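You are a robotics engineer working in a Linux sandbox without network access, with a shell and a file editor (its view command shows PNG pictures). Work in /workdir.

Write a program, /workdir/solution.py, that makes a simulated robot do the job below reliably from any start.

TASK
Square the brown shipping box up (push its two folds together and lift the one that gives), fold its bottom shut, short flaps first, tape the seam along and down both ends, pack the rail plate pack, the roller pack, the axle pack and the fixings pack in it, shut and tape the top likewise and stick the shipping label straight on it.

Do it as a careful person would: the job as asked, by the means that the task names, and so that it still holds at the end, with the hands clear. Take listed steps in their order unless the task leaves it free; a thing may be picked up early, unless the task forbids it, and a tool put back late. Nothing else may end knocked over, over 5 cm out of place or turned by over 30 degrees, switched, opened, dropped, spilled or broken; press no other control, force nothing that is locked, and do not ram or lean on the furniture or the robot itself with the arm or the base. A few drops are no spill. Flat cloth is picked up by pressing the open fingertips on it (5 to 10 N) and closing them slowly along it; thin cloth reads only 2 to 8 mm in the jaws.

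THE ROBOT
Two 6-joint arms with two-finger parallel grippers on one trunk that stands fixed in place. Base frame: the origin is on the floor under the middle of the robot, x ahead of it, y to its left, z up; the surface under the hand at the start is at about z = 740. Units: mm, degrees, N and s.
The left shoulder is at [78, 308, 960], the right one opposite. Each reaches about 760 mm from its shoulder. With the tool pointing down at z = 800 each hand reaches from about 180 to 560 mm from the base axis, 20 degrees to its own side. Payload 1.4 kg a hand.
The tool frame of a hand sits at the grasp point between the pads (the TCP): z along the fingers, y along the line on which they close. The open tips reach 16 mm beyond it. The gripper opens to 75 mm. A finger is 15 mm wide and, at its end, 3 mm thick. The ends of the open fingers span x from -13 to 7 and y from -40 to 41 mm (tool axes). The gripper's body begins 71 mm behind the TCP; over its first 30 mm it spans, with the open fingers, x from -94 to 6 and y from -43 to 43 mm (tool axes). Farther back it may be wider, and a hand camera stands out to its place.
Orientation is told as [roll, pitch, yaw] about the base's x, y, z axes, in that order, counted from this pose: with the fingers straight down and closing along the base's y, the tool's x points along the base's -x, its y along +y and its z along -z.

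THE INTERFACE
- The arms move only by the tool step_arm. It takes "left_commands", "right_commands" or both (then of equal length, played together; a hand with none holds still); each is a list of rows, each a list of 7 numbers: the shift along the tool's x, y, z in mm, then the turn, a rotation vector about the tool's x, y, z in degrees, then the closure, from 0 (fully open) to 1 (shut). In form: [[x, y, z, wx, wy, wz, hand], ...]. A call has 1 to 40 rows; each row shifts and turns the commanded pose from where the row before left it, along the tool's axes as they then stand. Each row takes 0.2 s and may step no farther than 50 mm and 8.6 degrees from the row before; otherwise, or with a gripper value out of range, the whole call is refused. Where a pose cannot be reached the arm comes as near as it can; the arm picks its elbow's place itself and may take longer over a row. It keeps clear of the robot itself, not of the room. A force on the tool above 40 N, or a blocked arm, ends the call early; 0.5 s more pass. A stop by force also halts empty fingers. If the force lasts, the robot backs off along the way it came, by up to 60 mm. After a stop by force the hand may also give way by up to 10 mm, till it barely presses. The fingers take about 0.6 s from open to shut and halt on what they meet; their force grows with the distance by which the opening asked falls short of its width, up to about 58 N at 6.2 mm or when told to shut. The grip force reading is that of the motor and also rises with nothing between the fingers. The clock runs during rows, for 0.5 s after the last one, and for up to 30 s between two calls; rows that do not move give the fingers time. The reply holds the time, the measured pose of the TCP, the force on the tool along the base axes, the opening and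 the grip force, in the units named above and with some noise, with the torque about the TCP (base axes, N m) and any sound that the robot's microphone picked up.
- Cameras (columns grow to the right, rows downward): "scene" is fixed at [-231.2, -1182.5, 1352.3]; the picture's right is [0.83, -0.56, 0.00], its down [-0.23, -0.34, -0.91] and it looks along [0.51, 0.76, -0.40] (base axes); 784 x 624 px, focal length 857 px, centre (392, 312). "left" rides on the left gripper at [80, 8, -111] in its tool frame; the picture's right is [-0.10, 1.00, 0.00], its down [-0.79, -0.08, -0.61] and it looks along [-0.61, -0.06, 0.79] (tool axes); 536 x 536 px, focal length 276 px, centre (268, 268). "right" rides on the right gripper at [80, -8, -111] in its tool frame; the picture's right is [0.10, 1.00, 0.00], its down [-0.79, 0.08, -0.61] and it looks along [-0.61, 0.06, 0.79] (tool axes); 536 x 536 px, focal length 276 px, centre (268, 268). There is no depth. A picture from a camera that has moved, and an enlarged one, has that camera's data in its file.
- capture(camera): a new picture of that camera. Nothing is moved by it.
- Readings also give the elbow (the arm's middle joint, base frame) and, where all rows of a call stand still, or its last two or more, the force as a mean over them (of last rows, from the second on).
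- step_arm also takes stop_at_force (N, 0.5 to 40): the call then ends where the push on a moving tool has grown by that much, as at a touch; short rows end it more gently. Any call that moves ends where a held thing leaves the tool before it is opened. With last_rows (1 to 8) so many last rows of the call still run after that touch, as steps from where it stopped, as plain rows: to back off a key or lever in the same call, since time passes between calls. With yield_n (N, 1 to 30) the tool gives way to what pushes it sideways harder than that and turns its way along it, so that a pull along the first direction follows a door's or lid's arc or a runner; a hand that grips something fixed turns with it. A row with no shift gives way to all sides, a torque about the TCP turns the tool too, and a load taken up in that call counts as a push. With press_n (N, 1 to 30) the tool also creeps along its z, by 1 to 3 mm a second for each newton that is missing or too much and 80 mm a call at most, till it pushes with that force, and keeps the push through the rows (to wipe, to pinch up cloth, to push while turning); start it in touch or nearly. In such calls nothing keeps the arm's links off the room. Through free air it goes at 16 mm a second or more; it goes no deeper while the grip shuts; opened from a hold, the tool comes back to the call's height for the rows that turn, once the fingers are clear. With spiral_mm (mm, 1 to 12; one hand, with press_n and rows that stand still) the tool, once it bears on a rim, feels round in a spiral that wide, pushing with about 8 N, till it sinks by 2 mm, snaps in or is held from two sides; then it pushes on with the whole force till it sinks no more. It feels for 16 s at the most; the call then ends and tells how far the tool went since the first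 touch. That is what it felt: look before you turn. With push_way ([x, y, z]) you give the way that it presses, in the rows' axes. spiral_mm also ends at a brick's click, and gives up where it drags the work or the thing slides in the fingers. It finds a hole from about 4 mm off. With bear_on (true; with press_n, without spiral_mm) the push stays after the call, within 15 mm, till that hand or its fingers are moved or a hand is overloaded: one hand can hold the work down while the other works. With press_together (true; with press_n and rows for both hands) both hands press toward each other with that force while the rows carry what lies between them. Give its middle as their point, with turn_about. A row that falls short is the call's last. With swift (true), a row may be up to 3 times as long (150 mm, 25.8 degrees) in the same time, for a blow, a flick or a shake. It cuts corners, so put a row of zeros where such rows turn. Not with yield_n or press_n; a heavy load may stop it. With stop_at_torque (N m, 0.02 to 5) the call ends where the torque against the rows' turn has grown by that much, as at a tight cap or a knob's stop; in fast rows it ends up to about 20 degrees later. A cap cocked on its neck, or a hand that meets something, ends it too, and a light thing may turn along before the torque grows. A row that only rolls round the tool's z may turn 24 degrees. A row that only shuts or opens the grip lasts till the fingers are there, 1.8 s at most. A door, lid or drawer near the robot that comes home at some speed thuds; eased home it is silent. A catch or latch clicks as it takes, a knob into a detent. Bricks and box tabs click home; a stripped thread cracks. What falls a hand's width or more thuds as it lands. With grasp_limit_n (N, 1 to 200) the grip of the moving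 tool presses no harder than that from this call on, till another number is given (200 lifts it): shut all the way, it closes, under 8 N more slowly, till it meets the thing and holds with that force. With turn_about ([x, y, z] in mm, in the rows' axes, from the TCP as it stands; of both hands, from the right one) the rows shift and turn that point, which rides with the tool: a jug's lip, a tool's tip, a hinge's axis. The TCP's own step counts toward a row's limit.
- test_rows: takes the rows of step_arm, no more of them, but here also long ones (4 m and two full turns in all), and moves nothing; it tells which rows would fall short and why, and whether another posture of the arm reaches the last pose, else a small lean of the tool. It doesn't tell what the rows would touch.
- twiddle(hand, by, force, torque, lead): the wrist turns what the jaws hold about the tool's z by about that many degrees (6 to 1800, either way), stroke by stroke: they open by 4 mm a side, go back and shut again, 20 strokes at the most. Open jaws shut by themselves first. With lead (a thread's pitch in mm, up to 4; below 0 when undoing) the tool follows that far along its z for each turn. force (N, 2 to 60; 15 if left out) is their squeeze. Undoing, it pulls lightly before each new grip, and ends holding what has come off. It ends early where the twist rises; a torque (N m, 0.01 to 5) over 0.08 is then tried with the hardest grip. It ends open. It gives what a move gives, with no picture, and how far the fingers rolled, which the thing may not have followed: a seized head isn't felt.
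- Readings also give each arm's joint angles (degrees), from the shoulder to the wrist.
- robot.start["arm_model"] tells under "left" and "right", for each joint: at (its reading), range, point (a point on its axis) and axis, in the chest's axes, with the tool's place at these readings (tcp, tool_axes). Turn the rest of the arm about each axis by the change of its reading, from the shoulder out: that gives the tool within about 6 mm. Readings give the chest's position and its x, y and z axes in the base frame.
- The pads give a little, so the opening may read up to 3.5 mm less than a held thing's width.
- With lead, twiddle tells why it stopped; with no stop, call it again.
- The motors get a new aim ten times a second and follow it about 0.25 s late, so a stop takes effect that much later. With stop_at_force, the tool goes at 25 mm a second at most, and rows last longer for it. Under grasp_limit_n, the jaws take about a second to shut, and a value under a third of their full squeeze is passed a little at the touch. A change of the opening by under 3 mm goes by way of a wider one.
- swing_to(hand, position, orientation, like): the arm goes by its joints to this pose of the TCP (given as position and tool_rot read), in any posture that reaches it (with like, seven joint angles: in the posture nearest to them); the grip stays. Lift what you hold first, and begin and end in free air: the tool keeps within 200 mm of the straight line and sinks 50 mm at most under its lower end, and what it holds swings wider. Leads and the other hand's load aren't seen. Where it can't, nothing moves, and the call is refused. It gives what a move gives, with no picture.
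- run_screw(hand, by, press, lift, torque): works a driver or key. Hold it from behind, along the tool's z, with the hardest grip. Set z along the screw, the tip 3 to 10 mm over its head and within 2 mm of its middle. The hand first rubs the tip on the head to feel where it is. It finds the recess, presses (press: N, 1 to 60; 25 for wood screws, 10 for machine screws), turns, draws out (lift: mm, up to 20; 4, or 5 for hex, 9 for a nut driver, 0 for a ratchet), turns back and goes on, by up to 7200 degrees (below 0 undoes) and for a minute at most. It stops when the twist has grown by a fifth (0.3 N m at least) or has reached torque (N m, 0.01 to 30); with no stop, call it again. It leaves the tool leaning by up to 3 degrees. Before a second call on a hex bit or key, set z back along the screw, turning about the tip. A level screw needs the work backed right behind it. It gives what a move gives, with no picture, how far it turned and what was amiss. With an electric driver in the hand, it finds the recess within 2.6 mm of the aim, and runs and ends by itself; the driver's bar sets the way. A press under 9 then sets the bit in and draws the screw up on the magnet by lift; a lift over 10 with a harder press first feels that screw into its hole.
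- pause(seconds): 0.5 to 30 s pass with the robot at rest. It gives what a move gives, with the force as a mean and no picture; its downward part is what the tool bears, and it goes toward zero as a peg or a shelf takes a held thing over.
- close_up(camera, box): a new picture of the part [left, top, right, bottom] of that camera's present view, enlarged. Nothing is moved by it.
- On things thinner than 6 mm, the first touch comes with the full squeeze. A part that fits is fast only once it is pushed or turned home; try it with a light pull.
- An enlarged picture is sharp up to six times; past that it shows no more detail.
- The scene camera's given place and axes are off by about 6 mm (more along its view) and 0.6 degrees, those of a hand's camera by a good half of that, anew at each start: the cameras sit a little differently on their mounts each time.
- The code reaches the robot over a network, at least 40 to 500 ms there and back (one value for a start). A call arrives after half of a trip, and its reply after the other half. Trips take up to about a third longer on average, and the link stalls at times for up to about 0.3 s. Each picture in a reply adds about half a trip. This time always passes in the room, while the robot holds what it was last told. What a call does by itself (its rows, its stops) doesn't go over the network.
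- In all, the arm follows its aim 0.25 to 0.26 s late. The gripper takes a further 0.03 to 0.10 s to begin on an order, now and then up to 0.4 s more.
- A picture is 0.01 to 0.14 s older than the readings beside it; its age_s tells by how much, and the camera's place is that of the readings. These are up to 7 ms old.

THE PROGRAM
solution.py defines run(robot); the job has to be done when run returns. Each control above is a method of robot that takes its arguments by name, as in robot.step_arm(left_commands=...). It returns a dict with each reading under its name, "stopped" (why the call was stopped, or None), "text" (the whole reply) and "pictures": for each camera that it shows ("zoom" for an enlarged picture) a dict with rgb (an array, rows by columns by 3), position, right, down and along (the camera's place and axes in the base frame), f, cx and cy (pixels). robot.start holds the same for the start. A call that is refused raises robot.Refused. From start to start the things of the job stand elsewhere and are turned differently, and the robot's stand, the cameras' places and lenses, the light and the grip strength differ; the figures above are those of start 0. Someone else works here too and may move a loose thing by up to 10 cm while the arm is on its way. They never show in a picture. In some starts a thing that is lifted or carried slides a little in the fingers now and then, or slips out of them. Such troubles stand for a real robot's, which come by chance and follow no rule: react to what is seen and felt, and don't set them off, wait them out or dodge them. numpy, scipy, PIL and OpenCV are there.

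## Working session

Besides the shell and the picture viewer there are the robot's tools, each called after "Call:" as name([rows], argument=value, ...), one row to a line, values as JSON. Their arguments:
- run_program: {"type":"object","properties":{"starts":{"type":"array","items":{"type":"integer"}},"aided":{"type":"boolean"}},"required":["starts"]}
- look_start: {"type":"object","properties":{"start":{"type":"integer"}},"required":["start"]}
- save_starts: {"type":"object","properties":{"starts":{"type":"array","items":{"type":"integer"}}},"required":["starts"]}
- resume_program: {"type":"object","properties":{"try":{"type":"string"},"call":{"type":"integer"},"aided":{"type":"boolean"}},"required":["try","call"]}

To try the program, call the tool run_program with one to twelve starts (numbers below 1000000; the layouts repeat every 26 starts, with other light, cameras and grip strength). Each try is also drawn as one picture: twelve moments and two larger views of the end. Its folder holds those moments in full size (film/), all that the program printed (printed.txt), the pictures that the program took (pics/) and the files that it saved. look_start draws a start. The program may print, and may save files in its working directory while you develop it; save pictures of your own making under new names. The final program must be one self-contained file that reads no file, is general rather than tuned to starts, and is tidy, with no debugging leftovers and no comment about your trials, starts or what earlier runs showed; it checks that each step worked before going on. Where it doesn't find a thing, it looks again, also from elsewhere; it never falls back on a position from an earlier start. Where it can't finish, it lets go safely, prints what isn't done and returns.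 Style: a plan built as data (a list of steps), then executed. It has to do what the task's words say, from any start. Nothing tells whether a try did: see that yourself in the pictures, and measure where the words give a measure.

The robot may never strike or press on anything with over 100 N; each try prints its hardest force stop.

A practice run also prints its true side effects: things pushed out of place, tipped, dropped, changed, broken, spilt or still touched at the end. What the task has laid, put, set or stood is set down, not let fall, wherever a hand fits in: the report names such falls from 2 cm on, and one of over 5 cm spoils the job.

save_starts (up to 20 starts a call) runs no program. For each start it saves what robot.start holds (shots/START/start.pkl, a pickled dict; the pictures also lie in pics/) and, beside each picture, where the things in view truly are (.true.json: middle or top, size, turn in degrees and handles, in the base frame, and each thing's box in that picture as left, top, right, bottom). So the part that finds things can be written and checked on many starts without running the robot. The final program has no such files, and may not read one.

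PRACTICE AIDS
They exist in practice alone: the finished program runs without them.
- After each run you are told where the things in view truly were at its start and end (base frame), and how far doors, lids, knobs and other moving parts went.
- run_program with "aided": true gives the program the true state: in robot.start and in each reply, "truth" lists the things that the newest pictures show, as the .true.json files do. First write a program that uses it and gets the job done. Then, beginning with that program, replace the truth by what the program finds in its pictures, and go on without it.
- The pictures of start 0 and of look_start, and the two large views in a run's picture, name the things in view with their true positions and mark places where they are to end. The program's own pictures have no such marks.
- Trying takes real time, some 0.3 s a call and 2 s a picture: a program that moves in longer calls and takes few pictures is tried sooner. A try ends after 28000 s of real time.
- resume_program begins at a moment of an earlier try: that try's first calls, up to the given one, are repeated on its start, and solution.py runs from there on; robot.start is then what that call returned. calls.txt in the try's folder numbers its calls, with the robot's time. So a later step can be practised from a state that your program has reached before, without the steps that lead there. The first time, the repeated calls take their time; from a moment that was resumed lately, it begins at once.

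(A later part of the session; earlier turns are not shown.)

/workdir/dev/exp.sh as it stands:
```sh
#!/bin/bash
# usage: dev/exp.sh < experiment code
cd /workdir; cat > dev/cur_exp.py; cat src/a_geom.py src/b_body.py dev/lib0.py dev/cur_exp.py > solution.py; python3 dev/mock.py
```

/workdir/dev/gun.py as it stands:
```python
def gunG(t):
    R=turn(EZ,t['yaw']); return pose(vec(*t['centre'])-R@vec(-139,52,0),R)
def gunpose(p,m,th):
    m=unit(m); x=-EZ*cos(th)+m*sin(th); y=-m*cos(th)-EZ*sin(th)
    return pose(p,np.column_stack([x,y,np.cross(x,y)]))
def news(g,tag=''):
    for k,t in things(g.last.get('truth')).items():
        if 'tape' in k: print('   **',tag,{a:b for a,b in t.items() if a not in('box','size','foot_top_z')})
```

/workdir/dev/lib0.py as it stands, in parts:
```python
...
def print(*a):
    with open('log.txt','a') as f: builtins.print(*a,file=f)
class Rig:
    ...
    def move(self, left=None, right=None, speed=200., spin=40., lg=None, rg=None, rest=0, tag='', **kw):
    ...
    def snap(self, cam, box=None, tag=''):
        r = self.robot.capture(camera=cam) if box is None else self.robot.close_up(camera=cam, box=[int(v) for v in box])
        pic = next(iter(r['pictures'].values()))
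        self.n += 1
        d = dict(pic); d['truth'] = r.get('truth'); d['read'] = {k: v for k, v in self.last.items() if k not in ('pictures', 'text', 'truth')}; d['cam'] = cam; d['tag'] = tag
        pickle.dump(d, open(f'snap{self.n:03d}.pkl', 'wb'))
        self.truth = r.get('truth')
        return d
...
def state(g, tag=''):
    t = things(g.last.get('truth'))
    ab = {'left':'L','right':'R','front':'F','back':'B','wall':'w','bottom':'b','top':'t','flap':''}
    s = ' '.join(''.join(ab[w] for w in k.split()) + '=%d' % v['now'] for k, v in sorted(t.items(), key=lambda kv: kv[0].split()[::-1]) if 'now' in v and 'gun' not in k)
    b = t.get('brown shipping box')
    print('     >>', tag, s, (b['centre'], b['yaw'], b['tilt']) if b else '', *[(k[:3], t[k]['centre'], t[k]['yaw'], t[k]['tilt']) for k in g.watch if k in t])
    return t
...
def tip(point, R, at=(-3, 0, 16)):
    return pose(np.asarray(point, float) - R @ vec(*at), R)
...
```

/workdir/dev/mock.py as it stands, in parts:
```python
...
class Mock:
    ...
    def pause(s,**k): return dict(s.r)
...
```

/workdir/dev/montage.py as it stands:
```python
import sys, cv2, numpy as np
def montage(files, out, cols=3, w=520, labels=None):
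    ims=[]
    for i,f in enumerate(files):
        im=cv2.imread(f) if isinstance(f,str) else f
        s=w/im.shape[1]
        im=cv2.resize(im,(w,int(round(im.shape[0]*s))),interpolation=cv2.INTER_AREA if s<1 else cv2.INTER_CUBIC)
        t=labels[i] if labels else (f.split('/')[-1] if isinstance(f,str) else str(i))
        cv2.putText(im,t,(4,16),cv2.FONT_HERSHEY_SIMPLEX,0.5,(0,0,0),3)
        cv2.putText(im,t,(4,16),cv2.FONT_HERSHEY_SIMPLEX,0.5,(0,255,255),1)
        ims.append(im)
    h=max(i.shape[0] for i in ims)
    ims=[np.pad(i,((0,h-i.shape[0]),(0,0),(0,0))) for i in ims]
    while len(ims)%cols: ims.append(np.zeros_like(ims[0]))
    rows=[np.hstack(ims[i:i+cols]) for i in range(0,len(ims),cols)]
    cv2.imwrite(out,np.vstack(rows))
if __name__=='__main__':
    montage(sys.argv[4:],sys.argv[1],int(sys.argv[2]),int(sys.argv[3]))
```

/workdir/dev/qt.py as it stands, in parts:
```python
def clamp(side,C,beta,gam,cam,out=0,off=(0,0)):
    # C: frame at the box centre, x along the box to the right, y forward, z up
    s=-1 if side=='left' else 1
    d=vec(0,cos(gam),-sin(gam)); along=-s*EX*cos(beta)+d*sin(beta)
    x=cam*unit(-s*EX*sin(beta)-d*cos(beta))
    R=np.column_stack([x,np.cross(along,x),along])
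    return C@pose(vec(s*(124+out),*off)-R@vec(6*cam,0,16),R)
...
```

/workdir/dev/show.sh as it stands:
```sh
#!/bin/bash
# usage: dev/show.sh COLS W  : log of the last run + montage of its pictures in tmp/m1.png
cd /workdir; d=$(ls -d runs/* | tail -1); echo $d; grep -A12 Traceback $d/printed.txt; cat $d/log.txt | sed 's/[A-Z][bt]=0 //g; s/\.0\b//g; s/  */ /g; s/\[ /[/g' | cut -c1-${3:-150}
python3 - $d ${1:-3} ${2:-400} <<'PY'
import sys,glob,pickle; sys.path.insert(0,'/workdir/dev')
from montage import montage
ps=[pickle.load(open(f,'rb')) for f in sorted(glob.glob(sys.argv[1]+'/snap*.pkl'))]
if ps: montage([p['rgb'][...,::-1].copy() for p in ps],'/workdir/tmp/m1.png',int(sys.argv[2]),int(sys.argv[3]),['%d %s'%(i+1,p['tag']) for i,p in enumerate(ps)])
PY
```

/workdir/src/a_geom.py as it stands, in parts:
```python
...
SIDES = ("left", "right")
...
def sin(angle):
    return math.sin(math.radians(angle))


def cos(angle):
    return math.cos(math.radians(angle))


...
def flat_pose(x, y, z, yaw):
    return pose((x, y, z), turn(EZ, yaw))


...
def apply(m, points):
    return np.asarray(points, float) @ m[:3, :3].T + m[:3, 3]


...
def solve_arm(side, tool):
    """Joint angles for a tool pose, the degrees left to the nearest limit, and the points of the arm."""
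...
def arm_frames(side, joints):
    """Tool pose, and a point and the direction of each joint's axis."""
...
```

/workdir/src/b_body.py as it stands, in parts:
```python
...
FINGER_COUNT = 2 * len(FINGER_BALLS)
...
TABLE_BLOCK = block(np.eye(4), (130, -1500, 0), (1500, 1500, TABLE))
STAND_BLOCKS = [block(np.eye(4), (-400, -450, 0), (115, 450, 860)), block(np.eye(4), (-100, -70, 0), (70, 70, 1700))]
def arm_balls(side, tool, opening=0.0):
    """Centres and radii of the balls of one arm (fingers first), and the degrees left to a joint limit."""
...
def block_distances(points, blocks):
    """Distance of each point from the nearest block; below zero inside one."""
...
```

Call:
resume_program(try="023_start2", call=57, aided=true)

```text
start 2: the program ran to its end; ended at 363 s after 11 calls; force stops 0; side effects: none; picture: runs/027_start2/film.png
truly, at the start (base frame, mm): brown shipping box middle [428.0, -150.0, 742.0], turned -75.0 degrees; rail plate pack middle [421.0, 72.0, 754.0], turned 174.0 degrees; brown shipping box inside top [385.0, -162.0, 828.0], turned -75.0 degrees; roller pack middle [397.0, 161.0, 755.0], turned 19.0 degrees; axle pack middle [502.0, 164.0, 751.0], turned 88.0 degrees; fixings pack middle [419.0, 299.0, 757.0], turned 63.0 degrees; shipping label middle [655.0, 160.0, 815.0], turned -70.0 degrees; brown shipping box left bottom flap middle [332.0, -140.0, 749.0], turned to 0.0 degrees (shut 90.0, open 0.0); brown shipping box front bottom flap middle [338.0, -175.0, 742.0], turned to 0.0 degrees (shut 90.0, open 0.0); brown shipping box left wall middle [419.0, -116.0, 749.0], turned to 2.0 degrees (shut 90.0, open 0.0); brown shipping box left top flap middle [506.0, -93.0, 749.0], turned to 0.0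 degrees (shut 90.0, open 0.0); brown shipping box front top flap middle [519.0, -126.0, 742.0], turned to 0.0 degrees (shut 90.0, open 0.0); brown shipping box back bottom flap middle [382.0, -339.0, 752.0], turned to 0.0 degrees (shut 90.0, open 0.0); brown shipping box back wall middle [473.0, -314.0, 752.0], turned to 178.0 degrees (shut 90.0, open 0.0); brown shipping box right bottom flap middle [395.0, -372.0, 745.0], turned to -0.0 degrees (shut 90.0, open 0.0); brown shipping box right wall middle [482.0, -348.0, 745.0], turned to 2.0 degrees (shut 90.0, open 0.0)
truly, at the end (base frame, mm): brown shipping box middle [309.0, -72.0, 876.0], turned -107.0 degrees; rail plate pack middle [308.0, 291.0, 754.0], turned -122.0 degrees; roller pack middle [397.0, 161.0, 755.0], turned 19.0 degrees; axle pack middle [502.0, 164.0, 751.0], turned 88.0 degrees; fixings pack middle [419.0, 299.0, 757.0], turned 63.0 degrees; shipping label middle [655.0, 160.0, 815.0], turned -70.0 degrees; brown shipping box left wall middle [430.0, 29.0, 876.0], turned to 97.0 degrees (shut 90.0, open 0.0); brown shipping box right wall middle [360.0, -204.0, 876.0], turned to 97.0 degrees (shut 90.0, open 0.0); brown shipping box left top flap middle [430.0, 29.0, 787.0], turned to -0.0 degrees (shut 90.0, open 0.0); brown shipping box right top flap middle [359.0, -204.0, 787.0], turned to -0.0 degrees (shut 90.0, open 0.0); brown shipping box left bottom flap middle [430.0, 29.0, 966.0], turned to 0.1 degrees (shut 90.0, open 0.0); brown shipping box right bottom flap middle [359.0, -204.0, 966.0], turned to -0.0 degrees (shut 90.0, open 0.0); brown shipping box back wall middle [480.0, -103.0, 876.0], turned to 83.0 degrees (shut 90.0, open 0.0); brown shipping box front top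 flap middle [309.0, -72.0, 783.0], turned to 0.0 degrees (shut 90.0, open 0.0); brown shipping box back top flap middle [479.0, -102.0, 783.0], turned to 1.3 degrees (shut 90.0, open 0.0); brown shipping box front bottom flap middle [309.0, -72.0, 970.0], turned to 0.1 degrees (shut 90.0, open 0.0)
truly, parts that move: brown shipping box left bottom flap turns from 90 (shut) to 0 (open) degrees: 0 at the start, 0 to 0.1 on the way, 0.1 at the end; brown shipping box front bottom flap turns from 90 (shut) to 0 (open) degrees: 0 at the start, 0 to 0.2 on the way, 0.1 at the end; brown shipping box left wall turns from 90 (shut) to 0 (open) degrees: 2 at the start, 2 to 98.4 on the way, 97 at the end; brown shipping box left top flap turns from 90 (shut) to 0 (open) degrees: 0 at the start, 0 to 0 on the way, -0 at the end; brown shipping box front top flap turns from 90 (shut) to 0 (open) degrees: 0 at the start, -0.2 to 1 on the way, 0 at the end; brown shipping box back bottom flap turns from 90 (shut) to 0 (open) degrees: 0 at the start, 0 to 0 on the way, 0 at the end; brown shipping box back wall turns from 90 (shut) to 0 (open) degrees: 178 at the start, 81.6 to 178 on the way, 83 at the end; brown shipping box right bottom flap turns from 90 (shut) to 0 (open) degrees: -0 at the start, -0 to -0 on the way, -0 at the end
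```

```bash
cd /workdir && dev/show.sh 3 400 420
```

```text
runs/027_start2
348 near l at 426,91,836 err 2,1,4 F 1,0,-1 w0
348 near r at 378,-263,828 err 1,1,3 F -1,0,3 w75
351 clamp l at 417,44,839 err 11,17,-8 F 1,6,-1 w0
351 clamp r at 378,-219,829 err 6,-8,2 F -2,-6,-2 w75
 >> Ft=1 Bw=89 Lw=90 Rw=90 ([405, -89, 742], -99, 0)
353 turned l at 416,45,942 err 12,18,-15 F 2,7,-2 w0
353 turned r at 378,-219,939 err 6,-7,0 F -1,-4,-2 w75
 >> Ft=1 Bw=90 Lw=89 Rw=89 ([404, -89, 846], -99, 1)
355 turned l at 415,45,942 err 10,17,-15 F 1,4,-2 w0
355 turned r at 378,-218,946 err 2,-6,3 F 0,-6,-1 w75
 >> Bw=87 Lw=92 Rw=92 ([360, -84, 850], -101, 29)
357 turned l at 414,43,942 err 10,16,-15 F 1,6,-2 w0
357 turned r at 383,-219,945 err 2,-6,1 F 0,-6,-1 w75
 >> Bw=83 Lw=96 Rw=96 ([324, -78, 874], -103, 59)
359 turned l at 414,43,942 err 10,16,-15 F 0,4,-1 w0
359 turned r at 386,-220,945 err 0,-7,1 F -2,-4,0 w75
 >> Bw=81 Lw=98 Rw=98 ([305, -74, 914], -107, 88)
361 down l at 421,43,894 err 15,16,5 F 1,6,4 w0
361 down r at 393,-219,897 err 7,-5,22 F -2,-7,4 w75
 >> Bt=1 Bw=83 Lw=97 Rw=97 ([309, -72, 876], -107, 90)
[394.3 -87.2 876. ]
```

```bash
cd /workdir
cat >> dev/lib0.py <<'E'
import itertools
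def pick(side,make,*ranges,blocks=(),opening=0):
    best=None
    for par in itertools.product(*ranges):
        path=make(*par); sc=99
        for T in path:
            c,r,s=arm_balls(side,T,opening); sc=min(sc,s,np.min((block_distances(c,list(blocks)+STAND_BLOCKS+[TABLE_BLOCK])-r)[FINGER_COUNT:]))
            if best and sc<best[0]: break
        if not best or sc>best[0]: best=(sc,par,path)
    print('  pick',side,round(best[0]),best[1]); return best[1]
E
cat > dev/fl.py <<'E'
def shortpose(side,S,h,th,beta,gam,r=62,o=0):
    s=-1 if side=='left' else 1
    R=clamp(side,S,beta,gam,-1)[:3,:3]
    return tip(apply(S,(s*(120-r*sin(th)+(3+o)*cos(th)),0,h+r*cos(th)+(3+o)*sin(th))),R,(2,0,16))
def shorts(g,S,h,plan):
    par={s:pick(s,lambda b0,b1,ga:[shortpose(s,S,h,t,np.interp(t,[0,120],[b0,b1]),ga,o=o) for t,o in ((0,35),(0,0),(60,0),(140,0))],(20,30,40),(52,60),(60,75,90),opening=45) for s in SIDES}
    go=lambda L,**k: g.move(**{s:[shortpose(s,S,h,t,np.interp(t,[0,120],par[s][:2]),par[s][2],o=o) for t,o in L] for s in SIDES},**k)
    go([(0,35)],lg=.4,rg=.4); a0=0
    for a1 in plan:
        if a1<0: g.last=g.robot.pause(seconds=-a1)
        else:
            A=np.linspace(a0,a1,int(abs(a1-a0)/10)+2); a0=a1
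            go([(a,0) for a in A],speed=100,rest=1)
        state(g,a1)
        if a1 in(95,145): g.snap('scene')
    go([(0,35)]); g.snap('scene')
E
( cat dev/sq.py dev/gun.py dev/qt.py dev/fl.py; cat <<'E'
def run(robot):
    g=Rig(robot); S=flat_pose(395,-87,740,-104)
    shorts(g,S,182,(50,95,0,95,-15,0,120,-15,0,145,0,145,-20,0))
E
) | FROM=/workdir/runs/027_start2/last.pkl dev/exp.sh; grep pick /tmp/mock/log.txt;  tail -1 runs/027*/calls.txt
```

```text
  !! unreachable  right 10 20 -57.06221926226158 [-22.4   4.5 131.8  55.6  64.9 175.1]

  pick left 34 (40, 52, 60)
  pick right 35 (40, 52, 75)
68 363.0 s capture
```

```bash
cd /workdir && cat >> dev/lib0.py <<'E'
def swing(g,left=None,right=None,**k):
    out={}
    for s,T in (('left',left),('right',right)):
        if T is None: continue
        out[s]=[]; a=solve_arm(s,g.aim[s])[0]
        for t in (T if isinstance(T,list) else [T]):
            b=solve_arm(s,t)[0]; out[s]+=[arm_frames(s,a+(b-a)*i/8)[0] for i in range(1,9)]; a=b
    return g.move(**out,**k)
E
sed -i 's/    go(\[(0,35)\],lg=.4,rg=.4); a0=0/    swing(g,**{s:shortpose(s,S,h,0,par[s][0],par[s][2],o=45) for s in SIDES},lg=.4,rg=.4); a0=0/' dev/fl.py
( cat dev/sq.py dev/gun.py dev/qt.py dev/fl.py; cat <<'E'
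def run(robot):
    g=Rig(robot); S=flat_pose(395,-87,740,-104)
    shorts(g,S,172,(50,95,0,95,-15,0,120,-15,0,145,0,145,-20,0))
E
) | FROM=/workdir/runs/027_start2/last.pkl dev/exp.sh
```

```text
reach ok
```

Call:
resume_program(try="027_start2", call=68, aided=true)

```text
start 2: the program ran to its end; ended at 459 s after 21 calls; force stops 0; side effects: none; picture: runs/028_start2/film.png
truly, at the start (base frame, mm): brown shipping box middle [428.0, -150.0, 742.0], turned -75.0 degrees; rail plate pack middle [421.0, 72.0, 754.0], turned 174.0 degrees; brown shipping box inside top [385.0, -162.0, 828.0], turned -75.0 degrees; roller pack middle [397.0, 161.0, 755.0], turned 19.0 degrees; axle pack middle [502.0, 164.0, 751.0], turned 88.0 degrees; fixings pack middle [419.0, 299.0, 757.0], turned 63.0 degrees; shipping label middle [655.0, 160.0, 815.0], turned -70.0 degrees; brown shipping box left bottom flap middle [332.0, -140.0, 749.0], turned to 0.0 degrees (shut 90.0, open 0.0); brown shipping box front bottom flap middle [338.0, -175.0, 742.0], turned to 0.0 degrees (shut 90.0, open 0.0); brown shipping box left wall middle [419.0, -116.0, 749.0], turned to 2.0 degrees (shut 90.0, open 0.0); brown shipping box left top flap middle [506.0, -93.0, 749.0], turned to 0.0 degrees (shut 90.0, open 0.0); brown shipping box front top flap middle [519.0, -126.0, 742.0], turned to 0.0 degrees (shut 90.0, open 0.0); brown shipping box back bottom flap middle [382.0, -339.0, 752.0], turned to 0.0 degrees (shut 90.0, open 0.0); brown shipping box back wall middle [473.0, -314.0, 752.0], turned to 178.0 degrees (shut 90.0, open 0.0); brown shipping box right bottom flap middle [395.0, -372.0, 745.0], turned to -0.0 degrees (shut 90.0, open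 0.0); brown shipping box right wall middle [482.0, -348.0, 745.0], turned to 2.0 degrees (shut 90.0, open 0.0)
truly, at the end (base frame, mm): brown shipping box middle [314.0, -59.0, 876.0], turned -112.0 degrees; rail plate pack middle [308.0, 291.0, 754.0], turned -122.0 degrees; roller pack middle [397.0, 161.0, 755.0], turned 19.0 degrees; axle pack middle [502.0, 164.0, 751.0], turned 88.0 degrees; fixings pack middle [419.0, 299.0, 757.0], turned 63.0 degrees; shipping label middle [655.0, 160.0, 815.0], turned -70.0 degrees; brown shipping box right bottom flap middle [365.0, -170.0, 935.0], turned to 73.9 degrees (shut 90.0, open 0.0); brown shipping box left bottom flap middle [422.0, -21.0, 919.0], turned to 96.1 degrees (shut 90.0, open 0.0); brown shipping box left wall middle [439.0, 18.0, 876.0], turned to 87.7 degrees (shut 90.0, open 0.0); brown shipping box right wall middle [348.0, -208.0, 876.0], turned to 87.7 degrees (shut 90.0, open 0.0); brown shipping box back bottom flap middle [474.0, -131.0, 970.0], turned to -1.2 degrees (shut 90.0, open 0.0); brown shipping box front bottom flap middle [313.0, -59.0, 970.0], turned to -1.4 degrees (shut 90.0, open 0.0); brown shipping box left top flap middle [439.0, 18.0, 787.0], turned to -0.0 degrees (shut 90.0, open 0.0); brown shipping box right top flap middle [348.0, -208.0, 787.0], turned to -0.0 degrees (shut 90.0, open 0.0); brown shipping box back wall middle [473.0, -130.0, 876.0], turned to 92.3 degrees (shut 90.0, open 0.0); brown shipping box front top flap middle [315.0, -59.0, 783.0], turned to 1.1 degrees (shut 90.0, open 0.0)
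truly, parts that move: brown shipping box left bottom flap turns from 90 (shut) to 0 (open) degrees: 0 at the start, 0 to 140.3 on the way, 96.1 at the end; brown shipping box front bottom flap turns from 90 (shut) to 0 (open) degrees: 0 at the start, -3.4 to 0.2 on the way, -1.4 at the end; brown shipping box left wall turns from 90 (shut) to 0 (open) degrees: 2 at the start, 2 to 98.4 on the way, 87.7 at the end; brown shipping box left top flap turns from 90 (shut) to 0 (open) degrees: 0 at the start, 0 to 0 on the way, -0 at the end; brown shipping box front top flap turns from 90 (shut) to 0 (open) degrees: 0 at the start, -1.2 to 3.1 on the way, 1.1 at the end; brown shipping box back bottom flap turns from 90 (shut) to 0 (open) degrees: 0 at the start, -1.5 to 0 on the way, -1.2 at the end; brown shipping box back wall turns from 90 (shut) to 0 (open) degrees: 178 at the start, 81.6 to 178 on the way, 92.3 at the end; brown shipping box right bottom flap turns from 90 (shut) to 0 (open) degrees: -0 at the start, -0 to 122.4 on the way, 73.9 at the end
```

```bash
cd /workdir && dev/show.sh 3 400 420
```

```text
runs/028_start2
 pick left 34 (40, 52, 75)
 pick right 35 (40, 52, 75)
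373 l at 424,15,978 err 12,19,12 F 3,5,6 w44
373 r at 372,-182,965 err 0,-14,-2 F -1,-5,3 w45
 >> 50 Fb=-1 Lb=35 Rb=47 Ft=-1 Bw=85 Lw=94 Rw=94 ([315, -72, 876], -107, 90)
375 l at 423,-26,954 err 15,-5,31 F -1,0,5 w44
375 r at 387,-150,934 err 12,1,12 F 1,-1,3 w45
 >> 95 Bb=-1 Fb=-1 Lb=94 Rb=87 Bw=87 Lw=92 Rw=92 ([320, -79, 876], -110, 90)
 >> 0 Bb=-1 Fb=-1 Lb=48 Rb=44 Ft=1 Bw=88 Lw=91 Rw=91 ([318, -78, 876], -110, 90)
381 l at 416,-31,948 err 8,-10,26 F -1,1,4 w44
381 r at 385,-150,934 err 10,2,11 F 1,0,3 w45
 >> 95 Bb=-1 Fb=-1 Lb=99 Rb=87 Bw=89 Lw=90 Rw=90 ([321, -75, 876], -110, 90)
 >> -15 Bb=-1 Fb=-1 Lb=101 Rb=87 Bw=89 Lw=90 Rw=90 ([321, -75, 876], -110, 90)
 >> 0 Bb=-1 Fb=-1 Lb=60 Rb=51 Bw=89 Lw=90 Rw=90 ([320, -74, 876], -110, 90)
403 l at 412,-27,918 err 3,-12,21 F 0,-2,4 w44
403 r at 390,-150,914 err 16,7,17 F 0,0,3 w45
 >> 120 Bb=-1 Fb=-3 Lb=127 Rb=101 Ft=3 Bw=89 Lw=90 Rw=90 ([318, -71, 876], -110, 90)
 >> -15 Bb=-1 Fb=-3 Lb=128 Rb=101 Ft=3 Bw=89 Lw=90 Rw=90 ([318, -71, 876], -110, 90)
 >> 0 Bb=-1 Fb=-1 Lb=77 Rb=60 Ft=2 Bw=90 Lw=89 Rw=89 ([318, -70, 876], -110, 90)
426 l at 414,-22,902 err 1,-23,26 F 0,-4,7 w44
426 r at 386,-163,893 err 16,11,17 F 2,2,3 w45
 >> 145 Bb=-1 Fb=-3 Lb=138 Rb=119 Ft=2 Bw=91 Lw=88 Rw=88 ([317, -68, 876], -110, 90)
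 >> 0 Bb=-1 Fb=-1 Lb=81 Rb=66 Bw=91 Lw=88 Rw=88 ([314, -62, 876], -111, 90)
434 l at 413,-20,899 err 0,-21,23 F -1,-5,7 w44
434 r at 383,-162,891 err 14,12,15 F 1,3,2 w45
 >> 145 Bb=-1 Fb=-2 Lb=140 Rb=121 Bw=92 Lw=87 Rw=87 ([316, -63, 876], -111, 90)
 >> -20 Bb=-1 Fb=-1 Lb=140 Rb=122 Bw=92 Lw=87 Rw=87 ([316, -63, 876], -112, 90)
 >> 0 Bb=-1 Fb=-1 Lb=96 Rb=73 Bw=92 Lw=87 Rw=87 ([314, -59, 876], -112, 90)
```

View /workdir/tmp/m1.png

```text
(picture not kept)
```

```bash
cd /workdir && ls . dev src runs tmp
```

```text
.:
dev
pics
runs
shots
solution.py
src
start0
tmp

dev:
cur_exp.py
exp.sh
fl.py
gun.py
lib0.py
mock.py
montage.py
qt.py
show.sh
sq.py
vis.py

runs:
003_start0
004_start0
005_start10
006_start4
007_start10
008_start10
009_start2
010_start10
011_start10
012_start10
013_start10
014_start10
015_start10
016_start10
017_start10
018_start13
019_start10
020_start10
021_start2
022_start2
023_start2
024_start2
025_start2
026_start2
027_start2
028_start2

src:
a_geom.py
b_body.py

tmp:
e.py
last.pkl
lay.py
lay2.py
m1.png
m2.png
o.txt
s1.py
s2.py
s3.py
t1.py
t2.py
```

```bash
cd /workdir && cat src/a_geom.py src/b_body.py
```

```text
import math

import cv2
import numpy as np
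from scipy.optimize import least_squares
from scipy.spatial.transform import Rotation

# ---------------------------------------------------------------- geometry
# Poses are 4 x 4 matrices in the base frame; lengths are mm, angles degrees.

SIDES = ("left", "right")
TABLE = 740.0
EX, EY, EZ = np.eye(3)
TOOL_DOWN = np.diag([-1.0, 1.0, -1.0])


def vec(*values):
    return np.array(values, float)


def norm(v):
    return float(np.linalg.norm(v))


def unit(v):
    return np.asarray(v, float) / max(norm(v), 1e-9)


def sin(angle):
    return math.sin(math.radians(angle))


def cos(angle):
    return math.cos(math.radians(angle))


def heading(v):
    return math.degrees(math.atan2(v[1], v[0]))


def wrap(angle, period=360.0):
    return (angle + period / 2) % period - period / 2


def turn(axis, angle):
    x, y, z = unit(axis)
    k = np.array([[0, -z, y], [z, 0, -x], [-y, x, 0]])
    return np.eye(3) + sin(angle) * k + (1 - cos(angle)) * k @ k


def from_rotvec(w):
    return turn(w, norm(w))


def to_rotvec(rot):
    return np.degrees(Rotation.from_matrix(rot).as_rotvec())


def pose(point=(0, 0, 0), rot=None):
    m = np.eye(4)
    m[:3, 3] = point
    if rot is not None:
        m[:3, :3] = rot
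    return m


def flat_pose(x, y, z, yaw):
    return pose((x, y, z), turn(EZ, yaw))


def inverse(m):
    return pose(-m[:3, :3].T @ m[:3, 3], m[:3, :3].T)


def apply(m, points):
    return np.asarray(points, float) @ m[:3, :3].T + m[:3, 3]


def shifted(m, by):
    return pose(m[:3, 3] + by, m[:3, :3])


def blend(a, b, share):
    w = to_rotvec(a[:3, :3].T @ b[:3, :3])
    return pose(a[:3, 3] + share * (b[:3, 3] - a[:3, 3]), a[:3, :3] @ from_rotvec(share * w))


def gap(a, b):
    """Distance and angle between two poses."""
    return norm(a[:3, 3] - b[:3, 3]), norm(to_rotvec(a[:3, :3].T @ b[:3, :3]))


def tool_axes(along, closing):
    """Tool orientation with the fingers along one direction, closing as nearly as can be along another."""
    z = unit(along)
    y = unit(np.asarray(closing, float) - np.dot(closing, z) * z)
    return np.column_stack([np.cross(y, z), y, z])


# ---------------------------------------------------------------- arm kinematics
# Joints: base, shoulder, elbow, wrist pitch, wrist yaw, roll; both arms are counted in the same sense.

ARM_BASE = {"left": vec(60, 300, 960), "right": vec(60, -300, 960)}
SHOULDER_OUT, UPPER_ARM, FOREARM, FOREARM_RISE, WRIST_LINK = 20.0, 264.0, 245.0, 60.0, 74.0
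WRIST_IN_TOOL = vec(-44.0, 0.0, -166.3)
JOINT_LOW = vec(-148, -88, 2, -88, -88, -118)
JOINT_HIGH = vec(148, 118, 175, 88, 88, 118)


def solve_arm(side, tool):
    """Joint angles for a tool pose, the degrees left to the nearest limit, and the points of the arm."""
    wrist = apply(tool, WRIST_IN_TOOL) - ARM_BASE[side]
    base = heading(wrist)
    plane = turn(EZ, base)
    along = plane.T @ tool[:3, 2]
    yaw = math.degrees(math.asin(min(1.0, max(-1.0, along[1]))))
    dip = wrap(heading((along[0], -along[2])) - 45) + 45
    out = math.hypot(wrist[0], wrist[1]) - SHOULDER_OUT - WRIST_LINK * cos(dip)
    up = wrist[2] + WRIST_LINK * sin(dip)
    span, fore = max(math.hypot(out, up), 1.0), math.hypot(FOREARM, FOREARM_RISE)
    used = min(max(span, 20.0), UPPER_ARM + fore - 0.01)
    inner = math.degrees(math.acos((UPPER_ARM ** 2 + used ** 2 - fore ** 2) / (2 * UPPER_ARM * used)))
    shoulder = heading((up, out)) - inner
    elbow_at = UPPER_ARM * vec(sin(shoulder), cos(shoulder))
    fore_dip = heading((FOREARM, FOREARM_RISE)) - heading(vec(out, up) - elbow_at)
    roll_frame = (plane @ turn(EY, dip) @ turn(EZ, yaw)).T @ tool[:3, 1]
    joints = vec(base, shoulder, 90 + fore_dip - shoulder, dip - fore_dip, yaw, heading(roll_frame[1:]))
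    spare = min(np.min(joints - JOINT_LOW), np.min(JOINT_HIGH - joints), (UPPER_ARM + fore - span) / 2)
    points = [vec(SHOULDER_OUT, 0, 0), vec(SHOULDER_OUT + elbow_at[0], 0, elbow_at[1]), vec(SHOULDER_OUT + out, 0, up)]
    return joints, float(spare), np.array([plane @ p for p in points] + [wrist]) + ARM_BASE[side]


ARM_CHAIN = [(vec(0, 0, 0), EZ), (vec(SHOULDER_OUT, 0, 0), EY), (vec(0, 0, UPPER_ARM), EY),
             (vec(FOREARM, 0, FOREARM_RISE), EY), (vec(WRIST_LINK, 0, 0), EZ), (vec(0, 0, 0), EX)]
TOOL_ON_WRIST = pose((166.3, 0, -44.0), np.array([[0, 0, 1.0], [0, 1, 0], [-1, 0, 0]]))
JOINT_ZERO = vec(0, 0, 90, 0, 0, 0)


def arm_frames(side, joints):
    """Tool pose, and a point and the direction of each joint's axis."""
    m, points, axes = pose(ARM_BASE[side]), [], []
    for (offset, axis), angle in zip(ARM_CHAIN, joints - JOINT_ZERO):
        m = m @ pose(offset, turn(axis, angle))
        points.append(m[:3, 3])
        axes.append(m[:3, :3] @ axis)
    return m @ TOOL_ON_WRIST, np.array(points), np.array(axes)


def joint_torques(side, joints, point, force):
    """Torque (N m) about each joint of a force that acts at a point of the tool."""
    tool, points, axes = arm_frames(side, joints)
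    return np.sum(np.cross(apply(tool, point) - points, force) * axes, axis=1) / 1000



# ---------------------------------------------------------------- room for the arms
# The arms are sets of balls; everything else is a block, given as (pose, half sizes).

FINGER_BALLS = np.array([(3, 1, 13, 3), (-6, 1, 13, 3), (2, 2, -5, 5), (-22, 2, -5, 5), (0, 6, -25, 8),
                         (-42, 5, -25, 8), (-3, 13, -46, 11), (-48, 13, -46, 11), (-86, 4, -46, 9)], float)
HAND_BALLS = np.array([(-44, 0, -90, 35), (-44, 0, -128, 33), (-44, 0, -166, 37), (-20, 35, -66, 16),
                       (-20, -35, -66, 16), (-68, 35, -66, 16), (-68, -35, -66, 16), (88, 0, -120, 17),
                       (55, 0, -110, 8), (20, 0, -100, 8)], float)
FINGER_COUNT = 2 * len(FINGER_BALLS)


def block(frame, low, high):
    low, high = vec(*low), vec(*high)
    return frame @ pose((low + high) / 2), (high - low) / 2


TABLE_BLOCK = block(np.eye(4), (130, -1500, 0), (1500, 1500, TABLE))
STAND_BLOCKS = [block(np.eye(4), (-400, -450, 0), (115, 450, 860)), block(np.eye(4), (-100, -70, 0), (70, 70, 1700))]


def arm_balls(side, tool, opening=0.0):
    """Centres and radii of the balls of one arm (fingers first), and the degrees left to a joint limit."""
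    joints, spare, (shoulder, elbow, pitch, wrist) = solve_arm(side, tool)
    finger = FINGER_BALLS + (0, opening / 2, 0, 0)
    hand = np.vstack([np.stack([finger, finger * (1, -1, 1, 1)], axis=1).reshape(-1, 4), HAND_BALLS])
    across = turn(EZ, joints[0]) @ EY
    rise = unit(np.cross(pitch - elbow, across)) * FOREARM_RISE
    links = [(wrist + 72 * unit(np.cross(wrist - pitch, across)), 42), (pitch, 42), (elbow, 50)]
    links += [(pitch + share * (elbow + rise - pitch), 34) for share in (0.25, 0.5, 0.75, 1.0)]
    links += [(elbow + share * (shoulder - elbow), 36) for share in (0.3, 0.55)]
    centres = np.vstack([apply(tool, hand[:, :3])] + [centre for centre, _ in links])
    return centres, np.append(hand[:, 3], [radius for _, radius in links]), spare


def block_distances(points, blocks):
    """Distance of each point from the nearest block; below zero inside one."""
    nearest = np.full(len(points), 999.0)
    for frame, half in blocks:
        beyond = np.abs((points - frame[:3, 3]) @ frame[:3, :3]) - half
        nearest = np.minimum(nearest, np.linalg.norm(np.maximum(beyond, 0), axis=1) + np.minimum(beyond.max(axis=1), 0))
    return nearest


def between_arms(left, right):
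    """Room between two sets of balls."""
    return float(np.min(np.linalg.norm(left[0][:, None] - right[0], axis=2) - left[1][:, None] - right[1]))
```

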